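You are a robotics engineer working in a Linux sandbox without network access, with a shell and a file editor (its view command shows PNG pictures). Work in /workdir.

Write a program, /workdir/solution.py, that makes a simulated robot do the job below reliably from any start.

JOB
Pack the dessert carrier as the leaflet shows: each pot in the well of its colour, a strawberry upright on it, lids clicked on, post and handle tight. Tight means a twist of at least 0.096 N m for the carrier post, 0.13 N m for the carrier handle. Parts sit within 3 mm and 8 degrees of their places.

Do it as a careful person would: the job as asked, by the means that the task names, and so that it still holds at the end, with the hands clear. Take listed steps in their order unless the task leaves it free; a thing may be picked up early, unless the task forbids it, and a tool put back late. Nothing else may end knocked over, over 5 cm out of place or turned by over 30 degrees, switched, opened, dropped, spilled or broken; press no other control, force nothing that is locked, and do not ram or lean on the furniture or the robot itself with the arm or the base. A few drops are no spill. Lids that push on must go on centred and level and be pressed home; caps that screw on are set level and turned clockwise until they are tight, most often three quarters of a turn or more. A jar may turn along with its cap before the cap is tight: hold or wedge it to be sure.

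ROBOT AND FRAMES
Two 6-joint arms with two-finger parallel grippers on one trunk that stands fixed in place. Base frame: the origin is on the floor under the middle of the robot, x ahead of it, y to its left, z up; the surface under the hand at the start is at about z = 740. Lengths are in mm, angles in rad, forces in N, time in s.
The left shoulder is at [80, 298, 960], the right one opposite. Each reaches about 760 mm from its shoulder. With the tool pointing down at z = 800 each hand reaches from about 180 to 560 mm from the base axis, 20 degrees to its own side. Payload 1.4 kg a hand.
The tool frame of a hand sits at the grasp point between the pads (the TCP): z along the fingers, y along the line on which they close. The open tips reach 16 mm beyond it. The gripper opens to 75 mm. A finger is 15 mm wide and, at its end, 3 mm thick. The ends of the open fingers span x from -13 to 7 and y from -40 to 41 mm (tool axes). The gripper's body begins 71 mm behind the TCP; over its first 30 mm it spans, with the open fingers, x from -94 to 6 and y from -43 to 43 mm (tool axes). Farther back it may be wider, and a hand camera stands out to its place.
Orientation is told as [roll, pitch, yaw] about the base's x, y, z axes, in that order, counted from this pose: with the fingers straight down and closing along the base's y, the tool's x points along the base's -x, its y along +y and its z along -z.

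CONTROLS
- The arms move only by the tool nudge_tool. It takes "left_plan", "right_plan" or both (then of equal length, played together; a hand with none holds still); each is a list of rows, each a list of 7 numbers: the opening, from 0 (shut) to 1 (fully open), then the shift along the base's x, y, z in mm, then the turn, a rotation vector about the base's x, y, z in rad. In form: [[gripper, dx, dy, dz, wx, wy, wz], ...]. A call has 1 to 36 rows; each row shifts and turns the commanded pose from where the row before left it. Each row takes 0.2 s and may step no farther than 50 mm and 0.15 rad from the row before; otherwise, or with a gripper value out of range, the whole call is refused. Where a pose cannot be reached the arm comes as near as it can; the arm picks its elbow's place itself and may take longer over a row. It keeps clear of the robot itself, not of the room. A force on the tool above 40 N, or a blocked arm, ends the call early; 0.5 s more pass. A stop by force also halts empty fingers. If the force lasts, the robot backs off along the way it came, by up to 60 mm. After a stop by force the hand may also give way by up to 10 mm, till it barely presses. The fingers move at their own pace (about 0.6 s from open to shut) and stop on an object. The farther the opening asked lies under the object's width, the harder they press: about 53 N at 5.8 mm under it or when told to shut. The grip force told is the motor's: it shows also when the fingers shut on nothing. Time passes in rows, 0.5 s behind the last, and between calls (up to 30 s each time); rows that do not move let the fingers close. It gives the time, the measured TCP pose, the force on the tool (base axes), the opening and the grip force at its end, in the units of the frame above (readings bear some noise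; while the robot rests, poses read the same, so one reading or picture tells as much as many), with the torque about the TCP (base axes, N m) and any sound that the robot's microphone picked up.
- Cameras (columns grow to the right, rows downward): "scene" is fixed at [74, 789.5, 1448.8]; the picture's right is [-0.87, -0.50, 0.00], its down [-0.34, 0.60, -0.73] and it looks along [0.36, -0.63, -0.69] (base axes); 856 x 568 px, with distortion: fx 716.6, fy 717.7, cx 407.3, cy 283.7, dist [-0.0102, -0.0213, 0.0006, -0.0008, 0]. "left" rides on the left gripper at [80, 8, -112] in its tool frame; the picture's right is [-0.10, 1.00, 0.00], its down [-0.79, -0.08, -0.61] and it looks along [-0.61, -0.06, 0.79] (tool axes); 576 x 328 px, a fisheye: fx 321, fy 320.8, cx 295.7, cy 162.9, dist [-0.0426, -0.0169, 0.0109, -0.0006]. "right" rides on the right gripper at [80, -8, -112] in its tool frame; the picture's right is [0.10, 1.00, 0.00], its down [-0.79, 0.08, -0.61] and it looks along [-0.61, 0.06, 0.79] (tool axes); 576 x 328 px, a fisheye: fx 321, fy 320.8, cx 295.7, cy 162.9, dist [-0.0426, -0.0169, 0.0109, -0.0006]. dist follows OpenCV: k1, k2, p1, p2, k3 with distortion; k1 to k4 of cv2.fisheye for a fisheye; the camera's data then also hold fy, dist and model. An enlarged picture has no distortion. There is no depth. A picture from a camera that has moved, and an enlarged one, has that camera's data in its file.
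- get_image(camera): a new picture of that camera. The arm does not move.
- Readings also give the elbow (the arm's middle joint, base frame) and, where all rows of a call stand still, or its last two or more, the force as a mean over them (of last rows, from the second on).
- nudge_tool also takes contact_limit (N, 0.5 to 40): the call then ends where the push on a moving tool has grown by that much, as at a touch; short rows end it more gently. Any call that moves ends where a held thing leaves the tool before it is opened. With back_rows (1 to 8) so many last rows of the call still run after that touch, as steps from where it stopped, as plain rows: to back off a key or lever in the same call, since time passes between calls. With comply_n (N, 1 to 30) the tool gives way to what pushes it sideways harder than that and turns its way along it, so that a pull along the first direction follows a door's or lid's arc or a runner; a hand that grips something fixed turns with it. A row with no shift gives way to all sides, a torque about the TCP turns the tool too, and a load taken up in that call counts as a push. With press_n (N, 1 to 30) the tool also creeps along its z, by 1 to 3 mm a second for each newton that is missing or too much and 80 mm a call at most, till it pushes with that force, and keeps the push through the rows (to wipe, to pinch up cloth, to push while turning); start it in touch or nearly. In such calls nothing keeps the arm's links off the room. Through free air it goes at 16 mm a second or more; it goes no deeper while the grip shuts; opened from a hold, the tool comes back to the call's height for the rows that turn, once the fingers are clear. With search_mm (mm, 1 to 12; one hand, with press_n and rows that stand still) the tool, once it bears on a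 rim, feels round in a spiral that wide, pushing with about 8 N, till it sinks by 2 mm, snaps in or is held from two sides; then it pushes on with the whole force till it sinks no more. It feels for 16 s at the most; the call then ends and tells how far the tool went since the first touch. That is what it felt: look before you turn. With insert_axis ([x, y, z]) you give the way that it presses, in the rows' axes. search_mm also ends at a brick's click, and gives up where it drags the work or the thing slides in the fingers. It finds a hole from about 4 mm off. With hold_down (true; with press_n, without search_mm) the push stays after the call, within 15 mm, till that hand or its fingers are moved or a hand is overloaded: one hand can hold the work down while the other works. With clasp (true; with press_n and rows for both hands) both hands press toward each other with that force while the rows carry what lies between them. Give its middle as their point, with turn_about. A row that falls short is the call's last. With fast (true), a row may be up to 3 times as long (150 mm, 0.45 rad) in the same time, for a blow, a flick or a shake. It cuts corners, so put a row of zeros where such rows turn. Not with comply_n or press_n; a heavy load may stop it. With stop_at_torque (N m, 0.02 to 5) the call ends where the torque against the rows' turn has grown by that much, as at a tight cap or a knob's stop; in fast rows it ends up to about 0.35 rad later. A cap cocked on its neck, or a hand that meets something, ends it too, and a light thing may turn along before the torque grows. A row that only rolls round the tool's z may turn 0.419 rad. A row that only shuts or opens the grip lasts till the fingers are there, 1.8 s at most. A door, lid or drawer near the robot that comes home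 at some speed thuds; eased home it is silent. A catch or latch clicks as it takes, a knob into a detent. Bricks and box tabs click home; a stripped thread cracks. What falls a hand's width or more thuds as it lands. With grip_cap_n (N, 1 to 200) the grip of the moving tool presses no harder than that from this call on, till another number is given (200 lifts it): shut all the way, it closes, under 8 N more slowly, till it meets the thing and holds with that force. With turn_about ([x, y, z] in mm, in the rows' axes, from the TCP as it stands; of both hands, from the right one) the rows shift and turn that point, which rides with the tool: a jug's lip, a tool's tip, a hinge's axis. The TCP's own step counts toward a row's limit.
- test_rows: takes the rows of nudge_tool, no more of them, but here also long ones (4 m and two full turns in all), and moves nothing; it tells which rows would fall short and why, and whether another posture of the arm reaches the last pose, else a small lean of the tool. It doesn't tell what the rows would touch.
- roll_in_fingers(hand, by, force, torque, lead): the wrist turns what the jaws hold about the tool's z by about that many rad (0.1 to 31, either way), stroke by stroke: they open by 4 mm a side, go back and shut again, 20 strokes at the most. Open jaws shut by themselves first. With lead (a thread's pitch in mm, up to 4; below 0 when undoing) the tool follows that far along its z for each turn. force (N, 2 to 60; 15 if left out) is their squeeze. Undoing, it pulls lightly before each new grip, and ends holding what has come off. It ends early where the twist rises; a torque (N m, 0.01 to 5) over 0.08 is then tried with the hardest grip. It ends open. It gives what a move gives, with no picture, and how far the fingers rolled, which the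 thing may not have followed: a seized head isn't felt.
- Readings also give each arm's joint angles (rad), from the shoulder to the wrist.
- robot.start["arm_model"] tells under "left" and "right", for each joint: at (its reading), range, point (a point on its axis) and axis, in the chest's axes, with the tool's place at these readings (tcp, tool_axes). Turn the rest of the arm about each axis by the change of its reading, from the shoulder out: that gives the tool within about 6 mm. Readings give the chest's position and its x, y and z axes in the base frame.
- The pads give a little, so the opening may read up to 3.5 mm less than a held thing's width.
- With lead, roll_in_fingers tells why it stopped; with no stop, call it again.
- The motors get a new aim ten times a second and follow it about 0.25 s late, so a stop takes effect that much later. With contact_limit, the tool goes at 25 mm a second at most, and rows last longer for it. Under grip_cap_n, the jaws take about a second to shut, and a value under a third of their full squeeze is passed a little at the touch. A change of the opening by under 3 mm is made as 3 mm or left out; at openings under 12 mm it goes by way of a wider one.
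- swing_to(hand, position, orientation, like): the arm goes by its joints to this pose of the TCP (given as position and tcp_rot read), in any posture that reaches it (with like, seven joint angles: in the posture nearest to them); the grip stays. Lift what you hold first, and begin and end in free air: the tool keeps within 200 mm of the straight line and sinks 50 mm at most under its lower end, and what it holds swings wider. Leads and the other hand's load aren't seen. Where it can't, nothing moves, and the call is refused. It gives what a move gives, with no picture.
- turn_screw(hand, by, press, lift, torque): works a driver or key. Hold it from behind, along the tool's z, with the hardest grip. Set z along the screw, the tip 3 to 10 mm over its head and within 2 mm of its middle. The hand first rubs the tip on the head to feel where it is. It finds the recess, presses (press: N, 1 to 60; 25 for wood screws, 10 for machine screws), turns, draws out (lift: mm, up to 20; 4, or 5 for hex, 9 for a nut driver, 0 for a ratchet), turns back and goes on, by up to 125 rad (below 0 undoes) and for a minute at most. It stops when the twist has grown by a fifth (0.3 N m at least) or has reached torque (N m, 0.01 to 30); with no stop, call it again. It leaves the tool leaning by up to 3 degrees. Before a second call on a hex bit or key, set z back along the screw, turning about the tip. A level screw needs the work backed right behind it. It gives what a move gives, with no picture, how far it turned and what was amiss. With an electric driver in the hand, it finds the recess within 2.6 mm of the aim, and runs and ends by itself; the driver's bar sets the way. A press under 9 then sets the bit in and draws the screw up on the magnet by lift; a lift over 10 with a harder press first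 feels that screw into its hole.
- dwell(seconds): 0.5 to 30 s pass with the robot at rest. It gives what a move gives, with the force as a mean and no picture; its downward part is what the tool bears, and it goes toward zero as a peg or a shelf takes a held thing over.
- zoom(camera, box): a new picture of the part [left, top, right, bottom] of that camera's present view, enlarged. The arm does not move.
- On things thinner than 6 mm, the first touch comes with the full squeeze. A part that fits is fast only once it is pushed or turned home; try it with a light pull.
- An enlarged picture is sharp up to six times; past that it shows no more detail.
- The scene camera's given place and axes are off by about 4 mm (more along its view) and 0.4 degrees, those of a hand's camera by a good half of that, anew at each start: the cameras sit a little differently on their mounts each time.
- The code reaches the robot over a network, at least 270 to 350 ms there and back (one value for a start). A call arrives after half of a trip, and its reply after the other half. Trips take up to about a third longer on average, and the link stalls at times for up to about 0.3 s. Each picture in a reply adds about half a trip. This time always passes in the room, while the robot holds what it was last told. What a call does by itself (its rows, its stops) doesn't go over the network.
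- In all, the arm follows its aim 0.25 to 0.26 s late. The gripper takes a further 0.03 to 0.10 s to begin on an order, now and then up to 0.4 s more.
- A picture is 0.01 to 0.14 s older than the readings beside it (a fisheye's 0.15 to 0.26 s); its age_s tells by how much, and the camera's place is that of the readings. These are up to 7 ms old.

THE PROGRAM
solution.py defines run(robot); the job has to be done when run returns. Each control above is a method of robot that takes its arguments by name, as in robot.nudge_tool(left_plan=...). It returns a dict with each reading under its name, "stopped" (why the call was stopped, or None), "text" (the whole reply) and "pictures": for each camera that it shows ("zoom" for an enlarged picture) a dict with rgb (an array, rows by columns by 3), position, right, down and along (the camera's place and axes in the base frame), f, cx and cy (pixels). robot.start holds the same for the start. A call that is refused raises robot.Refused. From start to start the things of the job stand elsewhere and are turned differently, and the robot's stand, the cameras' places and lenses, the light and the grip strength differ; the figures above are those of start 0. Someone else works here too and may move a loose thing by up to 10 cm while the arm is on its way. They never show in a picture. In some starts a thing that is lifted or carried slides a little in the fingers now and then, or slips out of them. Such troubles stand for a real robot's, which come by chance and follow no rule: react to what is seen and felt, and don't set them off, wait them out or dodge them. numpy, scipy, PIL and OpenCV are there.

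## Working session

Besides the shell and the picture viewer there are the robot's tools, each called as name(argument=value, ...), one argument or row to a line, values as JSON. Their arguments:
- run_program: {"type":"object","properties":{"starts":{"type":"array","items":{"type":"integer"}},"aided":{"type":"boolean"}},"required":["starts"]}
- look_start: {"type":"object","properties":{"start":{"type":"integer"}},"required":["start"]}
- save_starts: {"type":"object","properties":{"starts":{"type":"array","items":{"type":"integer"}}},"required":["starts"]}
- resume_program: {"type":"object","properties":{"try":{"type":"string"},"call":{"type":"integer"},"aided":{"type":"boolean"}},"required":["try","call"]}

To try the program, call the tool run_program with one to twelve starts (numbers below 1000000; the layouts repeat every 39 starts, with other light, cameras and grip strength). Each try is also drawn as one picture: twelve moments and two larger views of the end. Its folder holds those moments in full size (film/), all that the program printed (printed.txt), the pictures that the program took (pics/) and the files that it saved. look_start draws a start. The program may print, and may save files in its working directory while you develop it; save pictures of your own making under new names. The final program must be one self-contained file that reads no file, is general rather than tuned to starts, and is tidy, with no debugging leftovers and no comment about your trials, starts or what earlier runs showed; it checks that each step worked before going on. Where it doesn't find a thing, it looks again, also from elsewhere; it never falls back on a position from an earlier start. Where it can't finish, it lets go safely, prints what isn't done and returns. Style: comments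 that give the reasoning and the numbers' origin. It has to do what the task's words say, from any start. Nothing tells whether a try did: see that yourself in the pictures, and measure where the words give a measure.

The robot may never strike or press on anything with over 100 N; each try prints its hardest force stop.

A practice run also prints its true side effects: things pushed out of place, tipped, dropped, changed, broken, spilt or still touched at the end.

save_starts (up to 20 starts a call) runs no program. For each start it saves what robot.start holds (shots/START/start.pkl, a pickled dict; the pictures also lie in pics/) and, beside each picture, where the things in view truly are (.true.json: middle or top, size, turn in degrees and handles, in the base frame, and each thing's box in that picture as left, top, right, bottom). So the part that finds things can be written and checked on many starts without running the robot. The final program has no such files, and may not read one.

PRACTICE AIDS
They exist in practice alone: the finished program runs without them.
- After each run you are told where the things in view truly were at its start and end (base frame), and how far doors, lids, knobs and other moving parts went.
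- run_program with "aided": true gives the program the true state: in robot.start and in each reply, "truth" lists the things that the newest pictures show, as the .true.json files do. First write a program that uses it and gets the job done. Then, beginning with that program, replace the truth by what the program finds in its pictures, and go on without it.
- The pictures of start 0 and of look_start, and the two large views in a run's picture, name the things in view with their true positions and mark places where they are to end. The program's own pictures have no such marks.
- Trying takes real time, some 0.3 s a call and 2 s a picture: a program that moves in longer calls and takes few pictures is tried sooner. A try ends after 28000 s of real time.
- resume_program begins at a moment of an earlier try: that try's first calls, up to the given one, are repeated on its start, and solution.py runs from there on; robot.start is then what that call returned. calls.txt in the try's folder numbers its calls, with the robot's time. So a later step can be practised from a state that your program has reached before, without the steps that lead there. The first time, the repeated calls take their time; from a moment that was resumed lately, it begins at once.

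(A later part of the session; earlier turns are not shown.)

```bash
cd /workdir && sed -n 1,340p src/f_hands.py
```

```text
# ------------------------------------------------------------------ handling

LEANS = np.array([-0.33, -0.18, 0.0, 0.13, 0.26, 0.4, 0.55, 0.7, 0.8, 0.89, 0.96, 1.08])
LEAN_COSTS = 8 * (LEANS - 0.26) ** 2  # a slight lean gives the best view and the most room behind the fingers
YAWS = np.linspace(0, 2 * np.pi, 36, endpoint=False)


class Grip(NamedTuple):
    """How a kind of thing is held, in mm and N."""
    low: float      # the finger tips' height over its underside
    depth: float    # the tool's z at which its axis crosses the pads
    width: float
    opening: float  # of the fingers on their way to it
    force: float
    yaws: tuple = tuple(YAWS)
    aside: float = 0.0  # from its axis to the pads, away from the camera


GRIPS = {BASE: Grip(18.5, 10, 8, 30, 200), POST: Grip(70, 3, 18, 44, 40), PACK: Grip(51, 4, 54, 75, 30),
         **dict.fromkeys(POTS.values(), Grip(32, 4, 54, 75, 20)), BERRY: Grip(6.5, 10, 27, 39, 1),
         LID: Grip(14, 8, 49.6, 70, 1), DISC: Grip(6, 9, 32, 56, 40),
         HANDLE: Grip(27, 7, 20, 42, 40, (0, np.pi)), LAID_HANDLE: Grip(3, 8, 18.5, 38, 40, (0, np.pi), 26)}
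# A lying handle can also be moved, though not passed on, by its bar's other end or by its stem:
# (aside, yaw, and the least and greatest lean at which the fingers clear the rest of it).
SPARE_HOLDS = [(-29, 0, 0.4, 2), (-29, np.pi, 0.4, 2), (-25, np.pi / 2, 0.5, 2), (28, -np.pi / 2, -1, 0.85)]
# Under the lowest cap the fingers shut slowly enough not to dent fruit, and stop at anything from 0.5 to 5.5 N.
# Under 2 N a thing swivels between them, and over 4.6 N a lid is too oval for its pot.
SQUEEZES = {BERRY: (1.9, np.inf), LID: (1.9, 4.6)}
# Where to try next when a part does not go into its hole: each try covers about 1.3 mm round itself.
PECKS = [np.zeros(3)] + [radius * heading((k + radius / 4) * np.pi / 3) for radius in (2.0, 3.8) for k in range(6)]
HAND_LENGTH = WRIST + TCP_FROM_WRIST[2]
LOOK_BACK = 70.0  # from this far back along the fingers the camera sees all of a thing and what is round it
# Lookouts (azimuth, reach, lean, turn) that cover an arm's half of the table, and others for a second look.
# The first shows the slab's corner, and the last what lies close to the slab.
LOOKOUTS = [(0.0, 190, 0, 1.3), (0.75, 200), (0.4, 330, 0.22), (-0.15, 340, 0.22), (-0.05, 190), (-0.75, 250), (-0.3, 210, 0, -1.1)]
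OTHER_LOOKOUTS = [(0.3, 200, 0, -1.5), (1.2, 260), (0.9, 380, 0.2, -1.0), (0.1, 400, 0.2, 1.0),
                  (-0.2, 400, 0.2, -1.0), (-0.7, 400, 0.25), (-0.9, 330, 0.1, 1.2)]
BLOCKED = 100.0  # a cost that rules a pose out
TOUCH = 2.0  # N; enough to overcome the joints' uneven friction, and far under the 7 N that dents fruit


def grasp(grip, yaw, lean):
    """The tool's pose in the frame of an upright thing."""
    axes = hand_axes(yaw, lean)
    tips = finger(0, 1)[0] @ axes.T
    return pose(-axes @ [2.0, 0, grip.depth] * [1, 1, 0] + UP * (grip.low - tips[:, 2].min()) + grip.aside * heading(yaw), axes)


def grasps(grip, yaws):
    return np.array([[grasp(grip, yaw, lean) for yaw in yaws] for lean in LEANS])


def holds(kind):
    """The ways to take a thing from the table, by lean and yaw, and a cost that rules some of them out."""
    shapes = grasps(GRIPS[kind], GRIPS[kind].yaws)
    barred = np.zeros(shapes.shape[:2])
    for aside, yaw, least, most in SPARE_HOLDS * (kind is LAID_HANDLE):
        shapes = np.hstack([shapes, grasps(GRIPS[kind]._replace(aside=aside), [yaw])])
        barred = np.c_[barred, BLOCKED * ((LEANS < least) | (LEANS > most))]
    return shapes, barred


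@functools.cache
def tilted(kind, degrees):
    """The kind of a thing whose top has tipped toward +x; its frame is level, and under the place to grip it."""
    fall = FALLS[kind]
    lying = pose(axes=rot([0, np.radians(degrees), 0])) @ pose(-UP * fall.middle)
    points = np.vstack([body.points for body in placed(kind.bodies if kind is BERRY else kind.solids, lying)])
    middle, symmetric = -points[:, 2].min(), degrees == 180
    lying = shifted(lying, UP * middle)
    fallen = Kind(kind.name, 1, norm(points[:, :2]).max(), np.ptp(points[:, 2]), placed(fall.bodies, lying), [],
                  placed(kind.solids, lying), None if symmetric else 2 * np.pi, stacked=kind is POST)
    fallen.upright, fallen.lying, PROOF[fallen] = kind, lying, (0, 0.4, 14)
    if kind is BERRY:
        fallen.bodies, *fallen.looks = (placed(bodies, lying) for bodies in (kind.bodies, *kind.looks))
    GRIPS[fallen] = Grip(max(middle - 8.5, 2.5), 8, fall.width, min(fall.width + 16 + 5 * (fall.width > 50), OPEN), GRIPS[kind].force,
                         tuple(YAWS) if symmetric else (0, np.pi))
    return fallen


def righted(kind, hold):
    """How nearly upright a fallen thing can be put down, turned about the jaws' line: a cost, its kind then and its hold."""
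    fall, points = FALLS[kind.upright], hand_points(GRIPS[kind].width + 9)
    if not kind.period:
        hold = hold @ upright(0, 0, 0, yaw_of(inv(hold)))
    for cost, degrees in [(tilt / 10, tilt) for tilt in range(0, fall.rights + 1, 5)] + [(20, fall.rests[0][0])]:
        goal = tilted(kind.upright, degrees)
        tool = goal.lying @ inv(kind.lying) @ inv(hold)
        if apply(tool, points)[:, 2].min() > 1.3 and -0.85 < np.arctan2(-tool[2, 0], -tool[2, 2]) < 1.1:
            return cost, goal, inv(tool)
    return 25, kind, hold


def righting_costs(kind):
    return np.array([[righted(kind, inv(shape))[0] for shape in row] for row in holds(kind)[0]])


def backed(tool, distance):
    return tool @ pose((0, 0, -distance))


def raised(tools, height):
    return pose(UP * height) @ tools


def load_points(kind, hold):
    return apply(hold, np.vstack([body.points[::4] for body in kind.solids]))


class Hands(World):
    """Planning, and moving things from place to place."""

    def rate(self, arm, tools, opening, columns, way):
        """The cost of working at each of some poses; way(tools) lists the poses on the way there."""
        path = np.stack([tools, *way(tools)], -3)
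        q = arm.solve(path)
        room = arm.room(q).min(-1)
        cost, fine = np.full(room.shape, BLOCKED), room > 0
        if fine.any():
            clear = self.clearance(arm, q[fine], hand_points(opening), columns).min(-1)
            cost[fine] = (np.where(clear > 2.5, (np.maximum(16 - clear, 0) / 7) ** 2, BLOCKED)
                          + (np.maximum(0.3 - room[fine], 0) / 0.25) ** 2 + 0.15 * q[fine][:, 0, ROLL] ** 2
                          + (np.maximum(0.9 - q[fine][:, 0, ELBOW], 0) / 0.1) ** 2)  # a stretched arm is hard to steer
        return cost

    def hovering(self, arm, tools):
        """Where to look from before a grasp: further back, leaning no more than 0.55, the camera in front of the slab."""
        excess = np.maximum(np.arcsin(-tools[..., 2, 0]) - 0.55, 0)
        hover = backed(tools, LOOK_BACK + HAND_LENGTH)
        hover[..., :3, :3] = hover[..., :3, :3] @ turns(1, excess)
        hover = backed(hover, -HAND_LENGTH)
        hover[..., 2, 3] += HAND_LENGTH * excess
        hover[..., 0, 3] += np.maximum(SLAB_FRONT + 11 - (hover @ arm.mount)[..., 0, 3], 0)
        return hover

    def rate_pick(self, arm, thing, tools, more=(), gone=()):
        """The cost of picking a thing up at each of some poses, with more columns in the way and some things gone."""
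        hover, columns = self.hovering(arm, tools), self.columns([thing, *self.stacked(thing.frame), *gone]) + list(more)
        costs = self.rate(arm, tools, GRIPS[thing.kind].opening, columns,
                          lambda t: [backed(t, 24), backed(t, 50), hover, raised(t, 35)])
        cameras = hover @ arm.mount
        _, down, along = np.einsum("...ji,...j->i...", cameras[..., :3, :3], thing.middle() - cameras[..., :3, 3])
        return costs + 0.02 * abs(hover - backed(tools, LOOK_BACK))[..., 0, 3] + BLOCKED * (down / along < -0.42)

    def rate_put(self, arm, kind, target, tools, entry):
        return self.rate(arm, tools, GRIPS[kind].width + 9, self.columns(self.stacked(target)),
                         lambda t: [backed(t, 25), backed(t, 50), raised(t, entry / 2), raised(t, entry + 14)])

    @staticmethod
    def bulk(arm):
        """Points on the hand and on what it holds."""
        points = hand_points(max(arm.opening, arm.width))
        return np.vstack([points, load_points(arm.held.kind, arm.held.hold)]) if arm.held else points

    def roomy(self, arm, tool, clear):
        q = arm.solve(tool)
        return arm.room(q) > 0 and self.clearance(arm, q, self.bulk(arm), self.columns([arm.held])) > clear

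    def travel(self, arm, goal, speed=46.0):
        """Go to a pose, rising on the way as far as it takes to stay clear of everything."""
        start, points, columns, best = arm.tool(), self.bulk(arm), self.columns([arm.held]), None
        # On a long way it keeps above all the loose parts, whether the map has them or not.
        drop = -min((points @ end[2, :3]).min() for end in (start, goal))
        least = (TABLE + PACK.height + 20 + drop) * (norm(gap(goal, start)[:2]) > 60)
        for height in np.unique(np.maximum((0, 830, 865, 900, 940, 980, 1020), least)):
            up, over = arm.above(start, height), arm.above(goal, height)
            legs = [arm.line(start, up), arm.sweep(arm.solve(up), arm.solve(over)), arm.line(over, goal)]
            clear = self.clearance(arm, np.vstack(legs), points, columns)
            gone = np.r_[0, np.cumsum(norm(np.diff(arm.tool(np.vstack(legs))[:, :3, 3], axis=0)))]
            # Close quarters at either end can't be helped; away from the ends the hand needs 26 mm.
            short = (np.minimum(26, np.minimum(clear[0] + 0.12 * gone, clear[-1] + 0.12 * (gone[-1] - gone))) - clear).max()
            if best is None or short < best[0] - 1:
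                best = short, legs
            if short < 3:
                break
        say("travel", arm.name, height, round(best[0], 1), goal[:3, 3])  # DEV
        arm.parked = False
        if not arm.glide(*best[1], speed=speed):
            raise Trouble(f"the {arm.name} arm did not get to its goal")

    def lookout(self, arm, azimuth, reach, lean=0.0, turn=0.0):
        """A pose high over the table; azimuth and turn count outward from straight ahead."""
        return pose(arm.root * [1, 1, 0] + reach * heading(-arm.side * azimuth) + 1020 * UP,
                    hand_axes(-arm.side * (azimuth + turn), lean))

    def park(self, *arms):
        for arm in arms:
            if not arm.parked:
                self.travel(arm, self.lookout(arm, 0.5, 220))
                arm.parked = True

    def use(self, arm):
        self.park(*(other for other in self.arms if other is not arm))

    # -- finding things

    def scan(self, arm, places):
        self.use(arm)
        views = []
        for place in places:
            self.travel(arm, self.lookout(arm, *place))
            views.append(arm.look())
        return views

    def survey(self):
        """Look the table over, calibrate cameras and arms on the base, and map the things."""
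        for arm in self.arms:
            arm.opening = OPEN
        views = []
        for arm in self.arms:
            views += self.scan(arm, LOOKOUTS)
            arm.calibrate_mount(views[-len(LOOKOUTS):][2:5])
        self.calibrate_on(views)
        for arm in self.arms:
            if not self.base:
                views += self.scan(arm, OTHER_LOOKOUTS)
                self.calibrate_on(views[-len(OTHER_LOOKOUTS):])
        if not self.base:
            raise Trouble("the carrier base is not to be seen")
        for arm in self.arms:
            self.use(arm)
            for turn, height, lean in ((-1.1, 1050, 0.3), (0, 1020, 0.25), (1.1, 1050, 0.3), (0, 1080, 0.0)):
                goal = self.eyeing(arm, self.base.frame[:3, 3], turn, height, lean)
                if goal is not None:
                    self.travel(arm, goal)
                    views.append(arm.look())
                    self.calibrate_on(views[-1:])
        for view in views[0], views[len(LOOKOUTS)]:
            self.sight_slab(view)
        self.base.frame = calibrate(self.arms, self.base.frame)
        for view in views:
            view.frame = view.arm.tool(view.q) @ view.arm.mount
            self.note_bare(view)
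        for view in views:
            keep("survey", view)  # DEV
            self.observe(view)
        self.map_scenery()
        say("world", [(t.kind.name[:4], *map(int, t.frame[:3, 3]), t.trust) for t in self.sighted], self.base.frame[:2, 3])  # DEV

    @staticmethod
    def sight_slab(view):
        """The base alone leaves the map up to 2 cm adrift; the slab's corners, whose places are known, anchor it."""
        view.frame = view.arm.tool(view.q) @ view.arm.mount
        corner = pose((SLAB_FRONT, -view.arm.side * SLAB_END, 830))
        fit = Fit(lambda x: [(view, inv(view.frame) @ nudged(corner, x) @ inv(corner), [SLAB], [])],
                  [20, 20, 10, 0.02, 0.02, 0.03], (24, 12, 6, 3, 2))
        say("slab", round(fit.support, 2), fit.count, fit.x * DEG)  # DEV
        if fit.count > 50:
            note_sighting(view, nudged(corner, fit.x), fit.cover, corner)

    def eyeing(self, arm, point, turn, height, lean):
        """A pose with the camera at a height and a point in clear view; None if there is none within reach."""
        azimuth = np.arctan2(*(point - arm.root)[1::-1])
        for more in np.arange(0, 0.8, 0.1):
            axes = hand_axes(azimuth + turn * (1 - more), lean + more)
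            ray = axes @ [-0.35, 0, 1]  # passes between the picture's edge and the finger tips
            tool = pose(point + ray * (height - point[2]) / ray[2] - axes @ arm.mount[:3, 3], axes)
            if self.roomy(arm, tool, 25) and tool[2, 3] > 880:
                return tool
        return None

    def calibrate_on(self, views):
        """Find the base in some views, by its colours or where it is thought to be, and refit the arms to it."""
        for view in views:
            guesses = [frame for _, frame in BASE.spot(view, 0.4)] + ([self.base.frame] if self.base else [])
            fits = [locate(view, BASE, guess, (20, 20, 0.15, 0.15), (12, 8, 5, 3, 2)) for guess in guesses]
            fit = max((fit for fit in fits if fit.support > 0.5 and fit.count > 100), key=lambda fit: fit.score, default=None)
            say("cal", view.arm.name, fit and (round(fit.support, 2), fit.count, fit.x * DEG))  # DEV
            if fit:
                self.base = self.base or Thing(BASE, upright(*fit.frame[:2, 3], yaw=yaw_of(fit.frame)), 0)
                frame = aligned(fit.frame, self.base.frame, BASE.period)
                note_sighting(view, frame, fit.cover)
                self.note_wells(view, frame)
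        if self.base:
            self.base.frame = calibrate(self.arms, self.base.frame)

    def look_for(self, kinds, number):
        """Until so many things of some kinds are known, look round, then for fallen ones, and then from elsewhere."""
        def missing():
            return len(self.loose(*kinds)) < number

        for places in (LOOKOUTS, OTHER_LOOKOUTS):
            views = []
            for arm, place in itertools.product(sorted(self.arms, key=lambda one: one.parked), places):
                if missing():
                    views += self.scan(arm, [place])
                    self.observe(views[-1])
            if missing() and kinds[0] in FALLS:
                for point in self.strays(kinds[0], views):
                    if missing():
                        self.recover(Thing(kinds[0], pose(point - UP * kinds[0].height / 2), 0))

    def search(self, *kinds):
        """The things of some kinds on the table; there has to be one."""
        self.look_for(kinds, 1)
        if not self.loose(*kinds):
            raise Trouble(f"no {kinds[0].name} is to be seen")
        return self.loose(*kinds)

    def take_stock(self):
        """Look for all that the map lacks, since it may be in the way."""
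        for kind in KINDS:
            self.look_for([kind], self.wanted(kind))

    def inspect(self, thing):
        """Look at a thing from three sides, and map it however it lies; False if it is not about."""
        kind, point = thing.kind.upright, thing.middle()
        self.empty_hands()
        self.sighted = [one for one in self.sighted
                        if one.kind.upright is not kind or norm((one.middle() - point)[:2]) > FALLS[kind].patch + 12]
        goals = {}
        for arm in sorted(self.arms, key=lambda one: norm((point - one.root)[:2])):
            arm.opening = OPEN
            goals[arm] = [goal for turn in (-1.2, 0, 1.2) if (goal := self.eyeing(arm, point, turn, 1010, 0.3)) is not None]
        arm, views = max(goals, key=lambda one: min(len(goals[one]), 2)), []
        self.use(arm)
        for goal in goals[arm]:
            self.travel(arm, goal)
            views.append(arm.look())
            keep("inspect " + kind.name, views[-1], point)  # DEV
        for place in [one for one in self.strays(kind, views) if norm((one - point)[:2]) < 115][:2] if len(views) > 1 else []:
            found = self.fit_any_way(kind, views, place)
            if found:
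                thing.kind, thing.frame, thing.doubt, thing.trust, thing.inspected = *found, 3, 2.5, True
                self.sighted.append(thing)
                return True
        self.dismiss(thing)
        return False

    def fit_base(self, view, unsure=None):
        """Fit the base, with all that is surely packed on it, to a view."""
        parts, to_camera, guess = [], inv(view.frame), self.base.frame
        for thing in [self.base] + [thing for thing in self.packed if thing is not unsure and thing.kind is not BERRY]:
            # Whatever stands on the base and overlaps it in the picture is in front of it.
            point = thing.middle() if thing is not self.base else 2 * guess[:3, 3] - view.frame[:3, 3]
            screens = self.screens(view, point, 1.5 * thing.kind.radius, [thing, self.base])
            parts.append((inv(guess) @ thing.frame, thing.kind.bodies, placed(screens, inv(thing.frame)) + thing.kind.own_screens))
        fit = Fit(lambda x: [(view, to_camera @ nudged(guess, x) @ seat, *rest) for seat, *rest in parts],
                  [4, 4, 3, 0.008, 0.008, 0.03])
        fit.frame, fit.good = nudged(guess, fit.x), fit.support > 0.4 and fit.count >= 30
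```

```bash
cd /workdir && sed -n 341,660p src/f_hands.py
```

```text
        say("base", round(fit.support, 2), fit.count, fit.x * DEG, np.sqrt(np.diag(fit.cover)) * DEG)  # DEV
        keep("base", view, fit.frame, [(t.kind.name, t.seat) for t in self.packed], view.arm.held and (view.arm.held.kind.name, view.arm.held.hold), fit.seen)  # DEV
        return fit

    def sight_base(self, view, unsure=None):
        """The base's pose as this very view has it, so that the arm's errors cancel in what is aimed at it."""
        fit = self.fit_base(view, unsure)
        if not fit.good:
            raise Trouble("the carrier base is not where it was")
        self.base.latest = fit.frame
        self.move_base(upright(*fit.frame[:2, 3], yaw=yaw_of(fit.frame)))
        self.note_wells(view, fit.frame)
        return fit.frame

    def resurvey(self):
        """Look the table over anew; the base too may have been moved."""
        views = [view for arm in self.arms for view in self.scan(arm, LOOKOUTS)]
        before, fits, self.blanks = self.base.frame, [], []
        for view in views:
            for frame in [before] + [frame for _, frame in BASE.spot(view, 0.3)[:1]]:
                self.move_base(aligned(frame, before, BASE.period))
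                fits.append(self.fit_base(view))
        best = max(fits, key=lambda fit: fit.good * fit.count * fit.support)
        self.move_base(upright(*best.frame[:2, 3], yaw=yaw_of(best.frame)) if best.good else before)
        for view in views:
            self.observe(view)
        self.take_stock()

    @staticmethod
    def sight_held(view):
        """Measure how the thing sits in the hand: the pads centre it, but it may slide down or tip between them.

        Gives how far, in mm, its underside has moved from where it was thought to be.
        """
        thing, to_camera, fits = view.arm.held, inv(view.arm.mount), []
        down = -view.arm.tool(view.q)[2, :3] * [1, 0, 1]
        looks, screens = ([POST.bodies + [SHOULDER_RIM]], []) if thing.kind is POST else (thing.kind.looks, thing.kind.own_screens)
        for slide, tip, bodies in itertools.product((0, 4, 8, 13), (0, -0.14, 0.14), looks):
            guess = nudged(pose(), np.r_[slide * down, 0, tip, 0]) @ thing.hold
            fit = Fit(lambda x: [(view, to_camera @ nudged(pose(), x) @ guess, bodies, screens)], [2, 0.6, 2, 0.01, 0.04, 0.01])
            fit.frame, fit.score = nudged(pose(), fit.x) @ guess, fit.score - 5 * bool(slide or tip)
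            fits.append(fit)
        fit, before = best_fit(fits), thing.hold
        say("held", thing.kind.name, round(fit.support, 2), fit.count, gap(fit.frame, before) * DEG, fits.index(fit) // len(thing.kind.looks))  # DEV
        keep("held " + thing.kind.name, view, fit.frame, fit.seen, before)  # DEV
        if fit.support > 0.4:
            thing.hold = fit.frame
        return norm(gap(thing.hold, before)[:3])

    # -- taking and putting

    def take(self, arm, thing, shape):
        """Take hold of a thing at the tool pose `shape` in its frame; False if it is not where it was thought."""
        self.use(arm)
        arm.opening, planned = GRIPS[thing.kind].opening, thing.frame
        self.travel(arm, self.hovering(arm, planned @ shape))
        view = arm.look()
        keep("hover " + thing.kind.name, view, thing.frame)  # DEV
        if thing in self.sighted:
            self.observe(view)
            if thing.view is not view:
                fit = self.sight(view, thing, (6, 1.5, 0.005, 0.1))
                say("unspotted", round(fit.support, 2), fit.count)  # DEV
                if not proven(thing.kind, fit, 0.8):  # less proof is needed where it was seen before
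                    self.forget(thing)
                    return False
                thing.latest = fit.frame
            thing.frame = thing.latest
        else:
            self.sight_base(view, None if thing.kind is HANDLE else thing)  # over the disc there is little else to go by
        say("hover", thing.kind.name, gap(thing.frame, planned) * DEG)  # DEV
        way = arm.solve(np.array([backed(thing.frame @ shape, back) for back in (0, 24, 50)]))
        if (norm(gap(thing.frame, planned)[:2]) > 12 or norm(gap(thing.frame, planned)[3:]) > 0.25
                or self.clearance(arm, way, self.bulk(arm), self.columns([thing, *self.stacked(thing.frame)])).min() < 0):
            return False
        if not self.reach_for(arm, thing, shape, (3, 0.6 if thing in self.packed and thing.kind is BERRY else 2, 0.005, 0.03)):
            self.move(arm, self.hovering(arm, thing.frame @ shape), 20)
            return False
        if thing in self.sighted:
            self.note_lifted(thing)
            self.forget(thing)
        thing.inspected = False
        return True

    def reach_for(self, arm, thing, shape, spread, screens=()):
        """Close in on a thing, look again from just in front of it, and shut the fingers."""
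        self.move(arm, backed(thing.frame @ shape, 24), 20)
        view, grip = arm.look(), GRIPS[thing.kind]
        fit = self.sight(view, thing, spread, screens)
        keep("near " + thing.kind.name, view, fit.frame, fit.seen)  # DEV
        say("near", round(fit.support, 2), fit.count, fit.x * DEG)  # DEV
        eye, rim = view.frame[:3, 3], apply(thing.frame, lathe([(thing.kind.radius, 0)]))
        hidden = eye[0] < SLAB_FRONT and SLAB.covers(eye, rim).any()
        if fit.support > 0.35 and not hidden:
            thing.frame = fit.frame
        elif not hidden and (eye - thing.middle())[2] > 0.35 * norm(eye - thing.middle()):  # a grazing view proves nothing
            return False
        if grip.opening - grip.width < 18:
            arm.settle(backed(thing.frame @ shape, 18), within=1.5, tilt=0.03, height=4)
        self.move(arm, thing.frame @ shape, 12)
        miss = arm.settle(thing.frame @ shape, within=1.5, tilt=0.03, height=1.2)
        say("miss", miss * DEG) if norm(miss[:3]) > 3 else 0  # DEV
        if norm(miss[:3]) > 0.2 * thing.kind.height:
            return False
        if arm.q[ELBOW] > 0.8:  # a stretched arm would spring back
            arm.rest()
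        self.pinch(arm, thing.kind)
        thing.hold = inv(arm.tool()) @ thing.frame
        off = apply(thing.hold, UP * (grip.low + 5))[1]
        say("grip", thing.kind.name, arm.width, arm.squeeze, round(off, 1), miss * DEG)  # DEV
        if not -7 < arm.width - grip.width < 4:
            arm.grip(grip.opening)
            return False
        thing.hold[1, 3] -= off  # the pads have centred it
        arm.held = thing
        return True

    @staticmethod
    def pinch(arm, kind):
        """Shut the fingers on a thing; where they stop depends on where they set out, so a poor squeeze is tried anew."""
        grip, (least, most) = GRIPS[kind], SQUEEZES.get(kind.upright, (0, np.inf))
        arm.grip(0, grip.force)
        for wider in (9.0, 9.9, 10.8, 9.45):
            say("pinch", arm.width, arm.squeeze) if kind.upright in SQUEEZES else 0  # DEV
            if least <= arm.squeeze <= most or arm.width < grip.width - 7:
                break
            arm.grip(grip.width + wider)
            arm.grip(0, grip.force)

    def move(self, arm, goal, speed):
        if not arm.glide(arm.line(arm.tool(), goal), speed=speed):
            raise Trouble(f"the {arm.name} arm did not get to its goal")

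    def lift(self, arm, height=35):
        self.move(arm, raised(arm.tool(), height), 12)
        self.check_hold(arm)

    @staticmethod
    def still_holds(arm):
        if arm.squeeze < 0.6:  # under the lowest cap the fingers don't close any further by themselves
            arm.grip(0, 3)
        return arm.width > GRIPS[arm.held.kind].width - 7

    def check_hold(self, arm):
        if not self.still_holds(arm):
            raise Trouble(f"the {arm.held.kind.name} slipped out")

    @staticmethod
    def put_poses(thing, target, yaws=YAWS):
        return np.array([target @ upright(0, 0, 0, yaw) @ inv(thing.hold) for yaw in yaws])

    @staticmethod
    def height_over(arm, target):
        return (arm.tool() @ arm.held.hold)[2, 3] - target[2, 3]

    def lower(self, arm, target, entry=0.0, within=2.0):
        """Set the held thing down at a pose; `entry` mm above it, it has to find a hole to within so many mm."""
        thing, place = arm.held, target[:3, 3]
        for tried, offset in enumerate(PECKS):
            if not tried or self.sight_held(arm.look()) > 2:
                self.move(arm, raised(target @ inv(thing.hold), entry + 6), 14)
            point = thing.hold[:3, 3]
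            arm.aim(point, place + offset + UP * entry, within)
            if not arm.dip(point, place[2] + max(entry - 6, -0.5), TOUCH):
                raise Trouble(f"the {thing.kind.name} met something on its way down")
            say("dip", offset[:2], gap(arm.tool() @ arm.held.hold, target) * DEG, arm.force)  # DEV
            # Hanging on the rim it reads up to 2.5 mm lower than it is, as the fingers and the links give.
            if not entry or self.height_over(arm, target) < entry - 3.8:
                break
            arm.dip(point, place[2] + entry + 6)
        else:
            raise Trouble(f"the {thing.kind.name} does not go into its place")
        if entry > 6:
            heights = np.linspace(self.height_over(arm, target), -0.5, int(entry / 6) + 3)[1:]
            path = np.array([arm.sunk(point, place + UP * height) for height in heights])
            if not arm.follow(path, False, arm.push(path[-1], TOUCH, point)):
                raise Trouble(f"the {thing.kind.name} met something on its way down")
            say("lower", gap(arm.tool() @ arm.held.hold, target) * DEG, arm.force)  # DEV
        self.check_hold(arm)

    def let_go(self, arm, back=50):
        thing, arm.held = arm.held, None
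        thing.frame = arm.tool() @ thing.hold
        arm.rest()
        arm.grip(33 if thing.kind is BERRY else min(arm.width + 12, OPEN))  # any wider, the fingers would jam in a pot
        self.move(arm, backed(arm.tool(), back), 16)
        return thing

    def free_places(self, radius, avoid=()):
        """Grid points where the table is bare and nothing stands within a radius."""
        free = cv2.distanceTransform(self.table_top().astype(np.uint8), cv2.DIST_L2, 5) * GRID_STEP > radius + 6
        for one in self.columns() + list(avoid):
            free &= beside(GRID, one) > radius + 24
        return GRID[free]

    def free_place(self, arm, towards, avoid):
        """The best pose on the table for the held thing: easy for this arm to put it in, and for another to take it from."""
        thing = arm.held
        places = self.free_places(thing.kind.radius, avoid)
        own, other = (norm(places - one.root[:2]) for one in (arm, towards))
        costs = (abs(other - 380) + 2 * np.maximum(own - 480, 0) + 0.2 * norm(places - arm.tool()[:2, 3])) / 100
        shapes, best = grasps(GRIPS[thing.kind], GRIPS[thing.kind].yaws[::1 + 2 * (not thing.kind.period)]), (BLOCKED, None)
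        uses = LEAN_COSTS[:, None] / 4
        if thing.kind.lying[2, 2] < 0.5 and thing.kind.period:  # it is yet to be stood up
            uses = uses + righting_costs(thing.kind)
        for tried in range(60):
            if not len(places) or best[0] < costs.min() + 1.5 + 0.2 * tried:
                break
            target = upright(*places[costs.argmin()])
            rates = self.rate_put(arm, thing.kind, target, self.put_poses(thing, target), 10)
            for k in np.argsort(rates)[:9 if thing.kind.period else 1]:
                frame = target @ upright(0, 0, 0, YAWS[k])
                if costs.min() + rates[k] < best[0]:
                    again = (self.rate_pick(towards, thing, frame @ shapes, avoid) + uses).min()
                    best = min(best, (costs.min() + rates[k] + again, frame), key=lambda one: one[0])
            far = norm(places - target[:2, 3]) > 35
            places, costs = places[far], costs[far]
        say("place", thing.kind.name, round(best[0], 1), tried, best[1] is not None and best[1][:2, 3])  # DEV
        if best[1] is None:
            raise Trouble(f"there is no room to put the {thing.kind.name} down")
        return best[1]

    def put_down(self, arm, towards=None, avoid=()):
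        """Set the held thing on a free part of the table, within easy reach of an arm."""
        self.use(arm)
        thing, frame = arm.held, self.free_place(arm, towards or arm, avoid)
        self.travel(arm, raised(frame @ inv(thing.hold), 22))
        self.check_hold(arm)
        self.sight_held(arm.look())
        self.lower(arm, frame)
        self.let_go(arm)
        thing.frame, thing.trust, thing.doubt = upright(*thing.frame[:2, 3], yaw=yaw_of(thing.frame)), 2.5, 3
        self.sighted.append(thing)

    def empty_hands(self, but=None):
        """Put down what the hands hold, except a thing of one kind; gives the arm that holds that."""
        for arm in self.arms:
            if arm.held and arm.held.kind is not but:
                self.put_down(arm)
        return next((arm for arm in self.arms if arm.held), None)

    def choose(self, costs, shapes, thing):
        """The arm and the grasp that cost least; costs go by arm, lean and yaw."""
        k, lean, yaw = np.unravel_index(costs.argmin(), costs.shape)
        say("plan", thing.kind.name, thing.frame[:3, 3], round(costs.min(), 1), k, LEANS[lean], yaw)  # DEV
        if costs.min() >= BLOCKED:
            raise OutOfReach(f"the {thing.kind.name} is out of reach")
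        return self.arms[k], shapes[lean, yaw]

    def fetch(self, kind, uses=0.0, chosen=None):
        """Pick up a thing of a kind, or the chosen one; uses[arm, lean, yaw] is the cost of the work that it is wanted for.

        What can't be picked up in a way that does for the work is first put down in a better place.
        """
        self.empty_hands()
        shapes, barred = holds(kind)
        direct = uses + np.array([LEAN_COSTS[:, None] + barred for _ in self.arms])
        staged = direct.min() + 4 + LEAN_COSTS[:, None] / 8 + barred
        for _ in range(12):
            things = [one for one in self.sighted + self.packed if one is chosen] if chosen else self.search(kind)
            if not things:
                break
            picks = np.array([[self.rate_pick(arm, one, one.frame @ self.over_rim(one, shapes)) for arm in self.arms] for one in things])
            best = (picks + np.minimum(direct, staged)).min((1, 2, 3)).argmin()
            thing, pick = things[best], picks[best]
            if kind is BERRY and not (chosen or thing.inspected):  # from any one side, a tipped berry may pass for upright
                self.recover(thing)
            elif (pick + barred).min() >= BLOCKED and not chosen:
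                self.make_room(thing)
            else:
                at_once = (pick + direct).min() <= (pick + staged).min()
                arm, shape = self.choose(pick + (direct if at_once else staged), self.over_rim(thing, shapes), thing)
                if self.take(arm, thing, shape):
                    self.packed = [one for one in self.packed if one is not thing]
                    self.lift(arm)
                    if at_once:
                        return arm
                    self.put_down(arm, self.arms[direct.min((1, 2)).argmin()])
                elif kind in FALLS and thing not in self.sighted + self.packed:
                    self.recover(thing)
        raise Trouble(f"the {kind.name} could not be picked up")

    def over_rim(self, thing, shapes):
        """The grasps for a thing; round a berry on a pot, the open fingers have to stay above the rim."""
        return raised(shapes, 3.0 * bool(thing.kind.upright is BERRY and self.stacked(thing.frame)))

    def recover(self, thing):
        """See how a thing lies, and if it has fallen, stand it up: in stages, where the hand can't turn it so far at once."""
        kind = thing.kind.upright
        for _ in range(6):
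            if not self.inspect(thing) or thing.kind is kind:
                return
            shapes = self.over_rim(thing, holds(thing.kind)[0])
            picks = np.array([self.rate_pick(arm, thing, thing.frame @ shapes) for arm in self.arms])
            if picks.min() >= BLOCKED:
                self.make_room(thing)
                continue
            arm, shape = self.choose(picks + LEAN_COSTS[:, None] / 4 + righting_costs(thing.kind), shapes, thing)
            if self.take(arm, thing, shape):
                self.lift(arm, 50)
                self.sight_held(arm.look())
                cost, thing.kind, thing.hold = righted(thing.kind, thing.hold)
                say("righted", cost, thing.kind.lying[:3, 2])  # DEV
                self.put_down(arm)
                if cost < 20:
                    thing.kind = kind
                    return
        raise Trouble(f"the fallen {kind.name} could not be stood up")

    def light_things(self):
        return self.loose(PACK, *POTS.values(), BERRY, LID)

    def make_room(self, thing):
        """Set the nearest neighbour of a thing aside; if there is none, the sighting itself is likely false."""
        apart = {one: norm((one.frame - thing.frame)[:2, 3]) for one in self.light_things() if one.kind is not thing.kind}
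        other = min(apart, key=apart.get, default=None)
        if other is None or apart[other] > 150:
            self.dismiss(thing)
        else:
            self.put_down(self.fetch(other.kind, chosen=other), avoid=[column(Body(lathe([(130, 0)], thing.frame[:3, 3])))])
```

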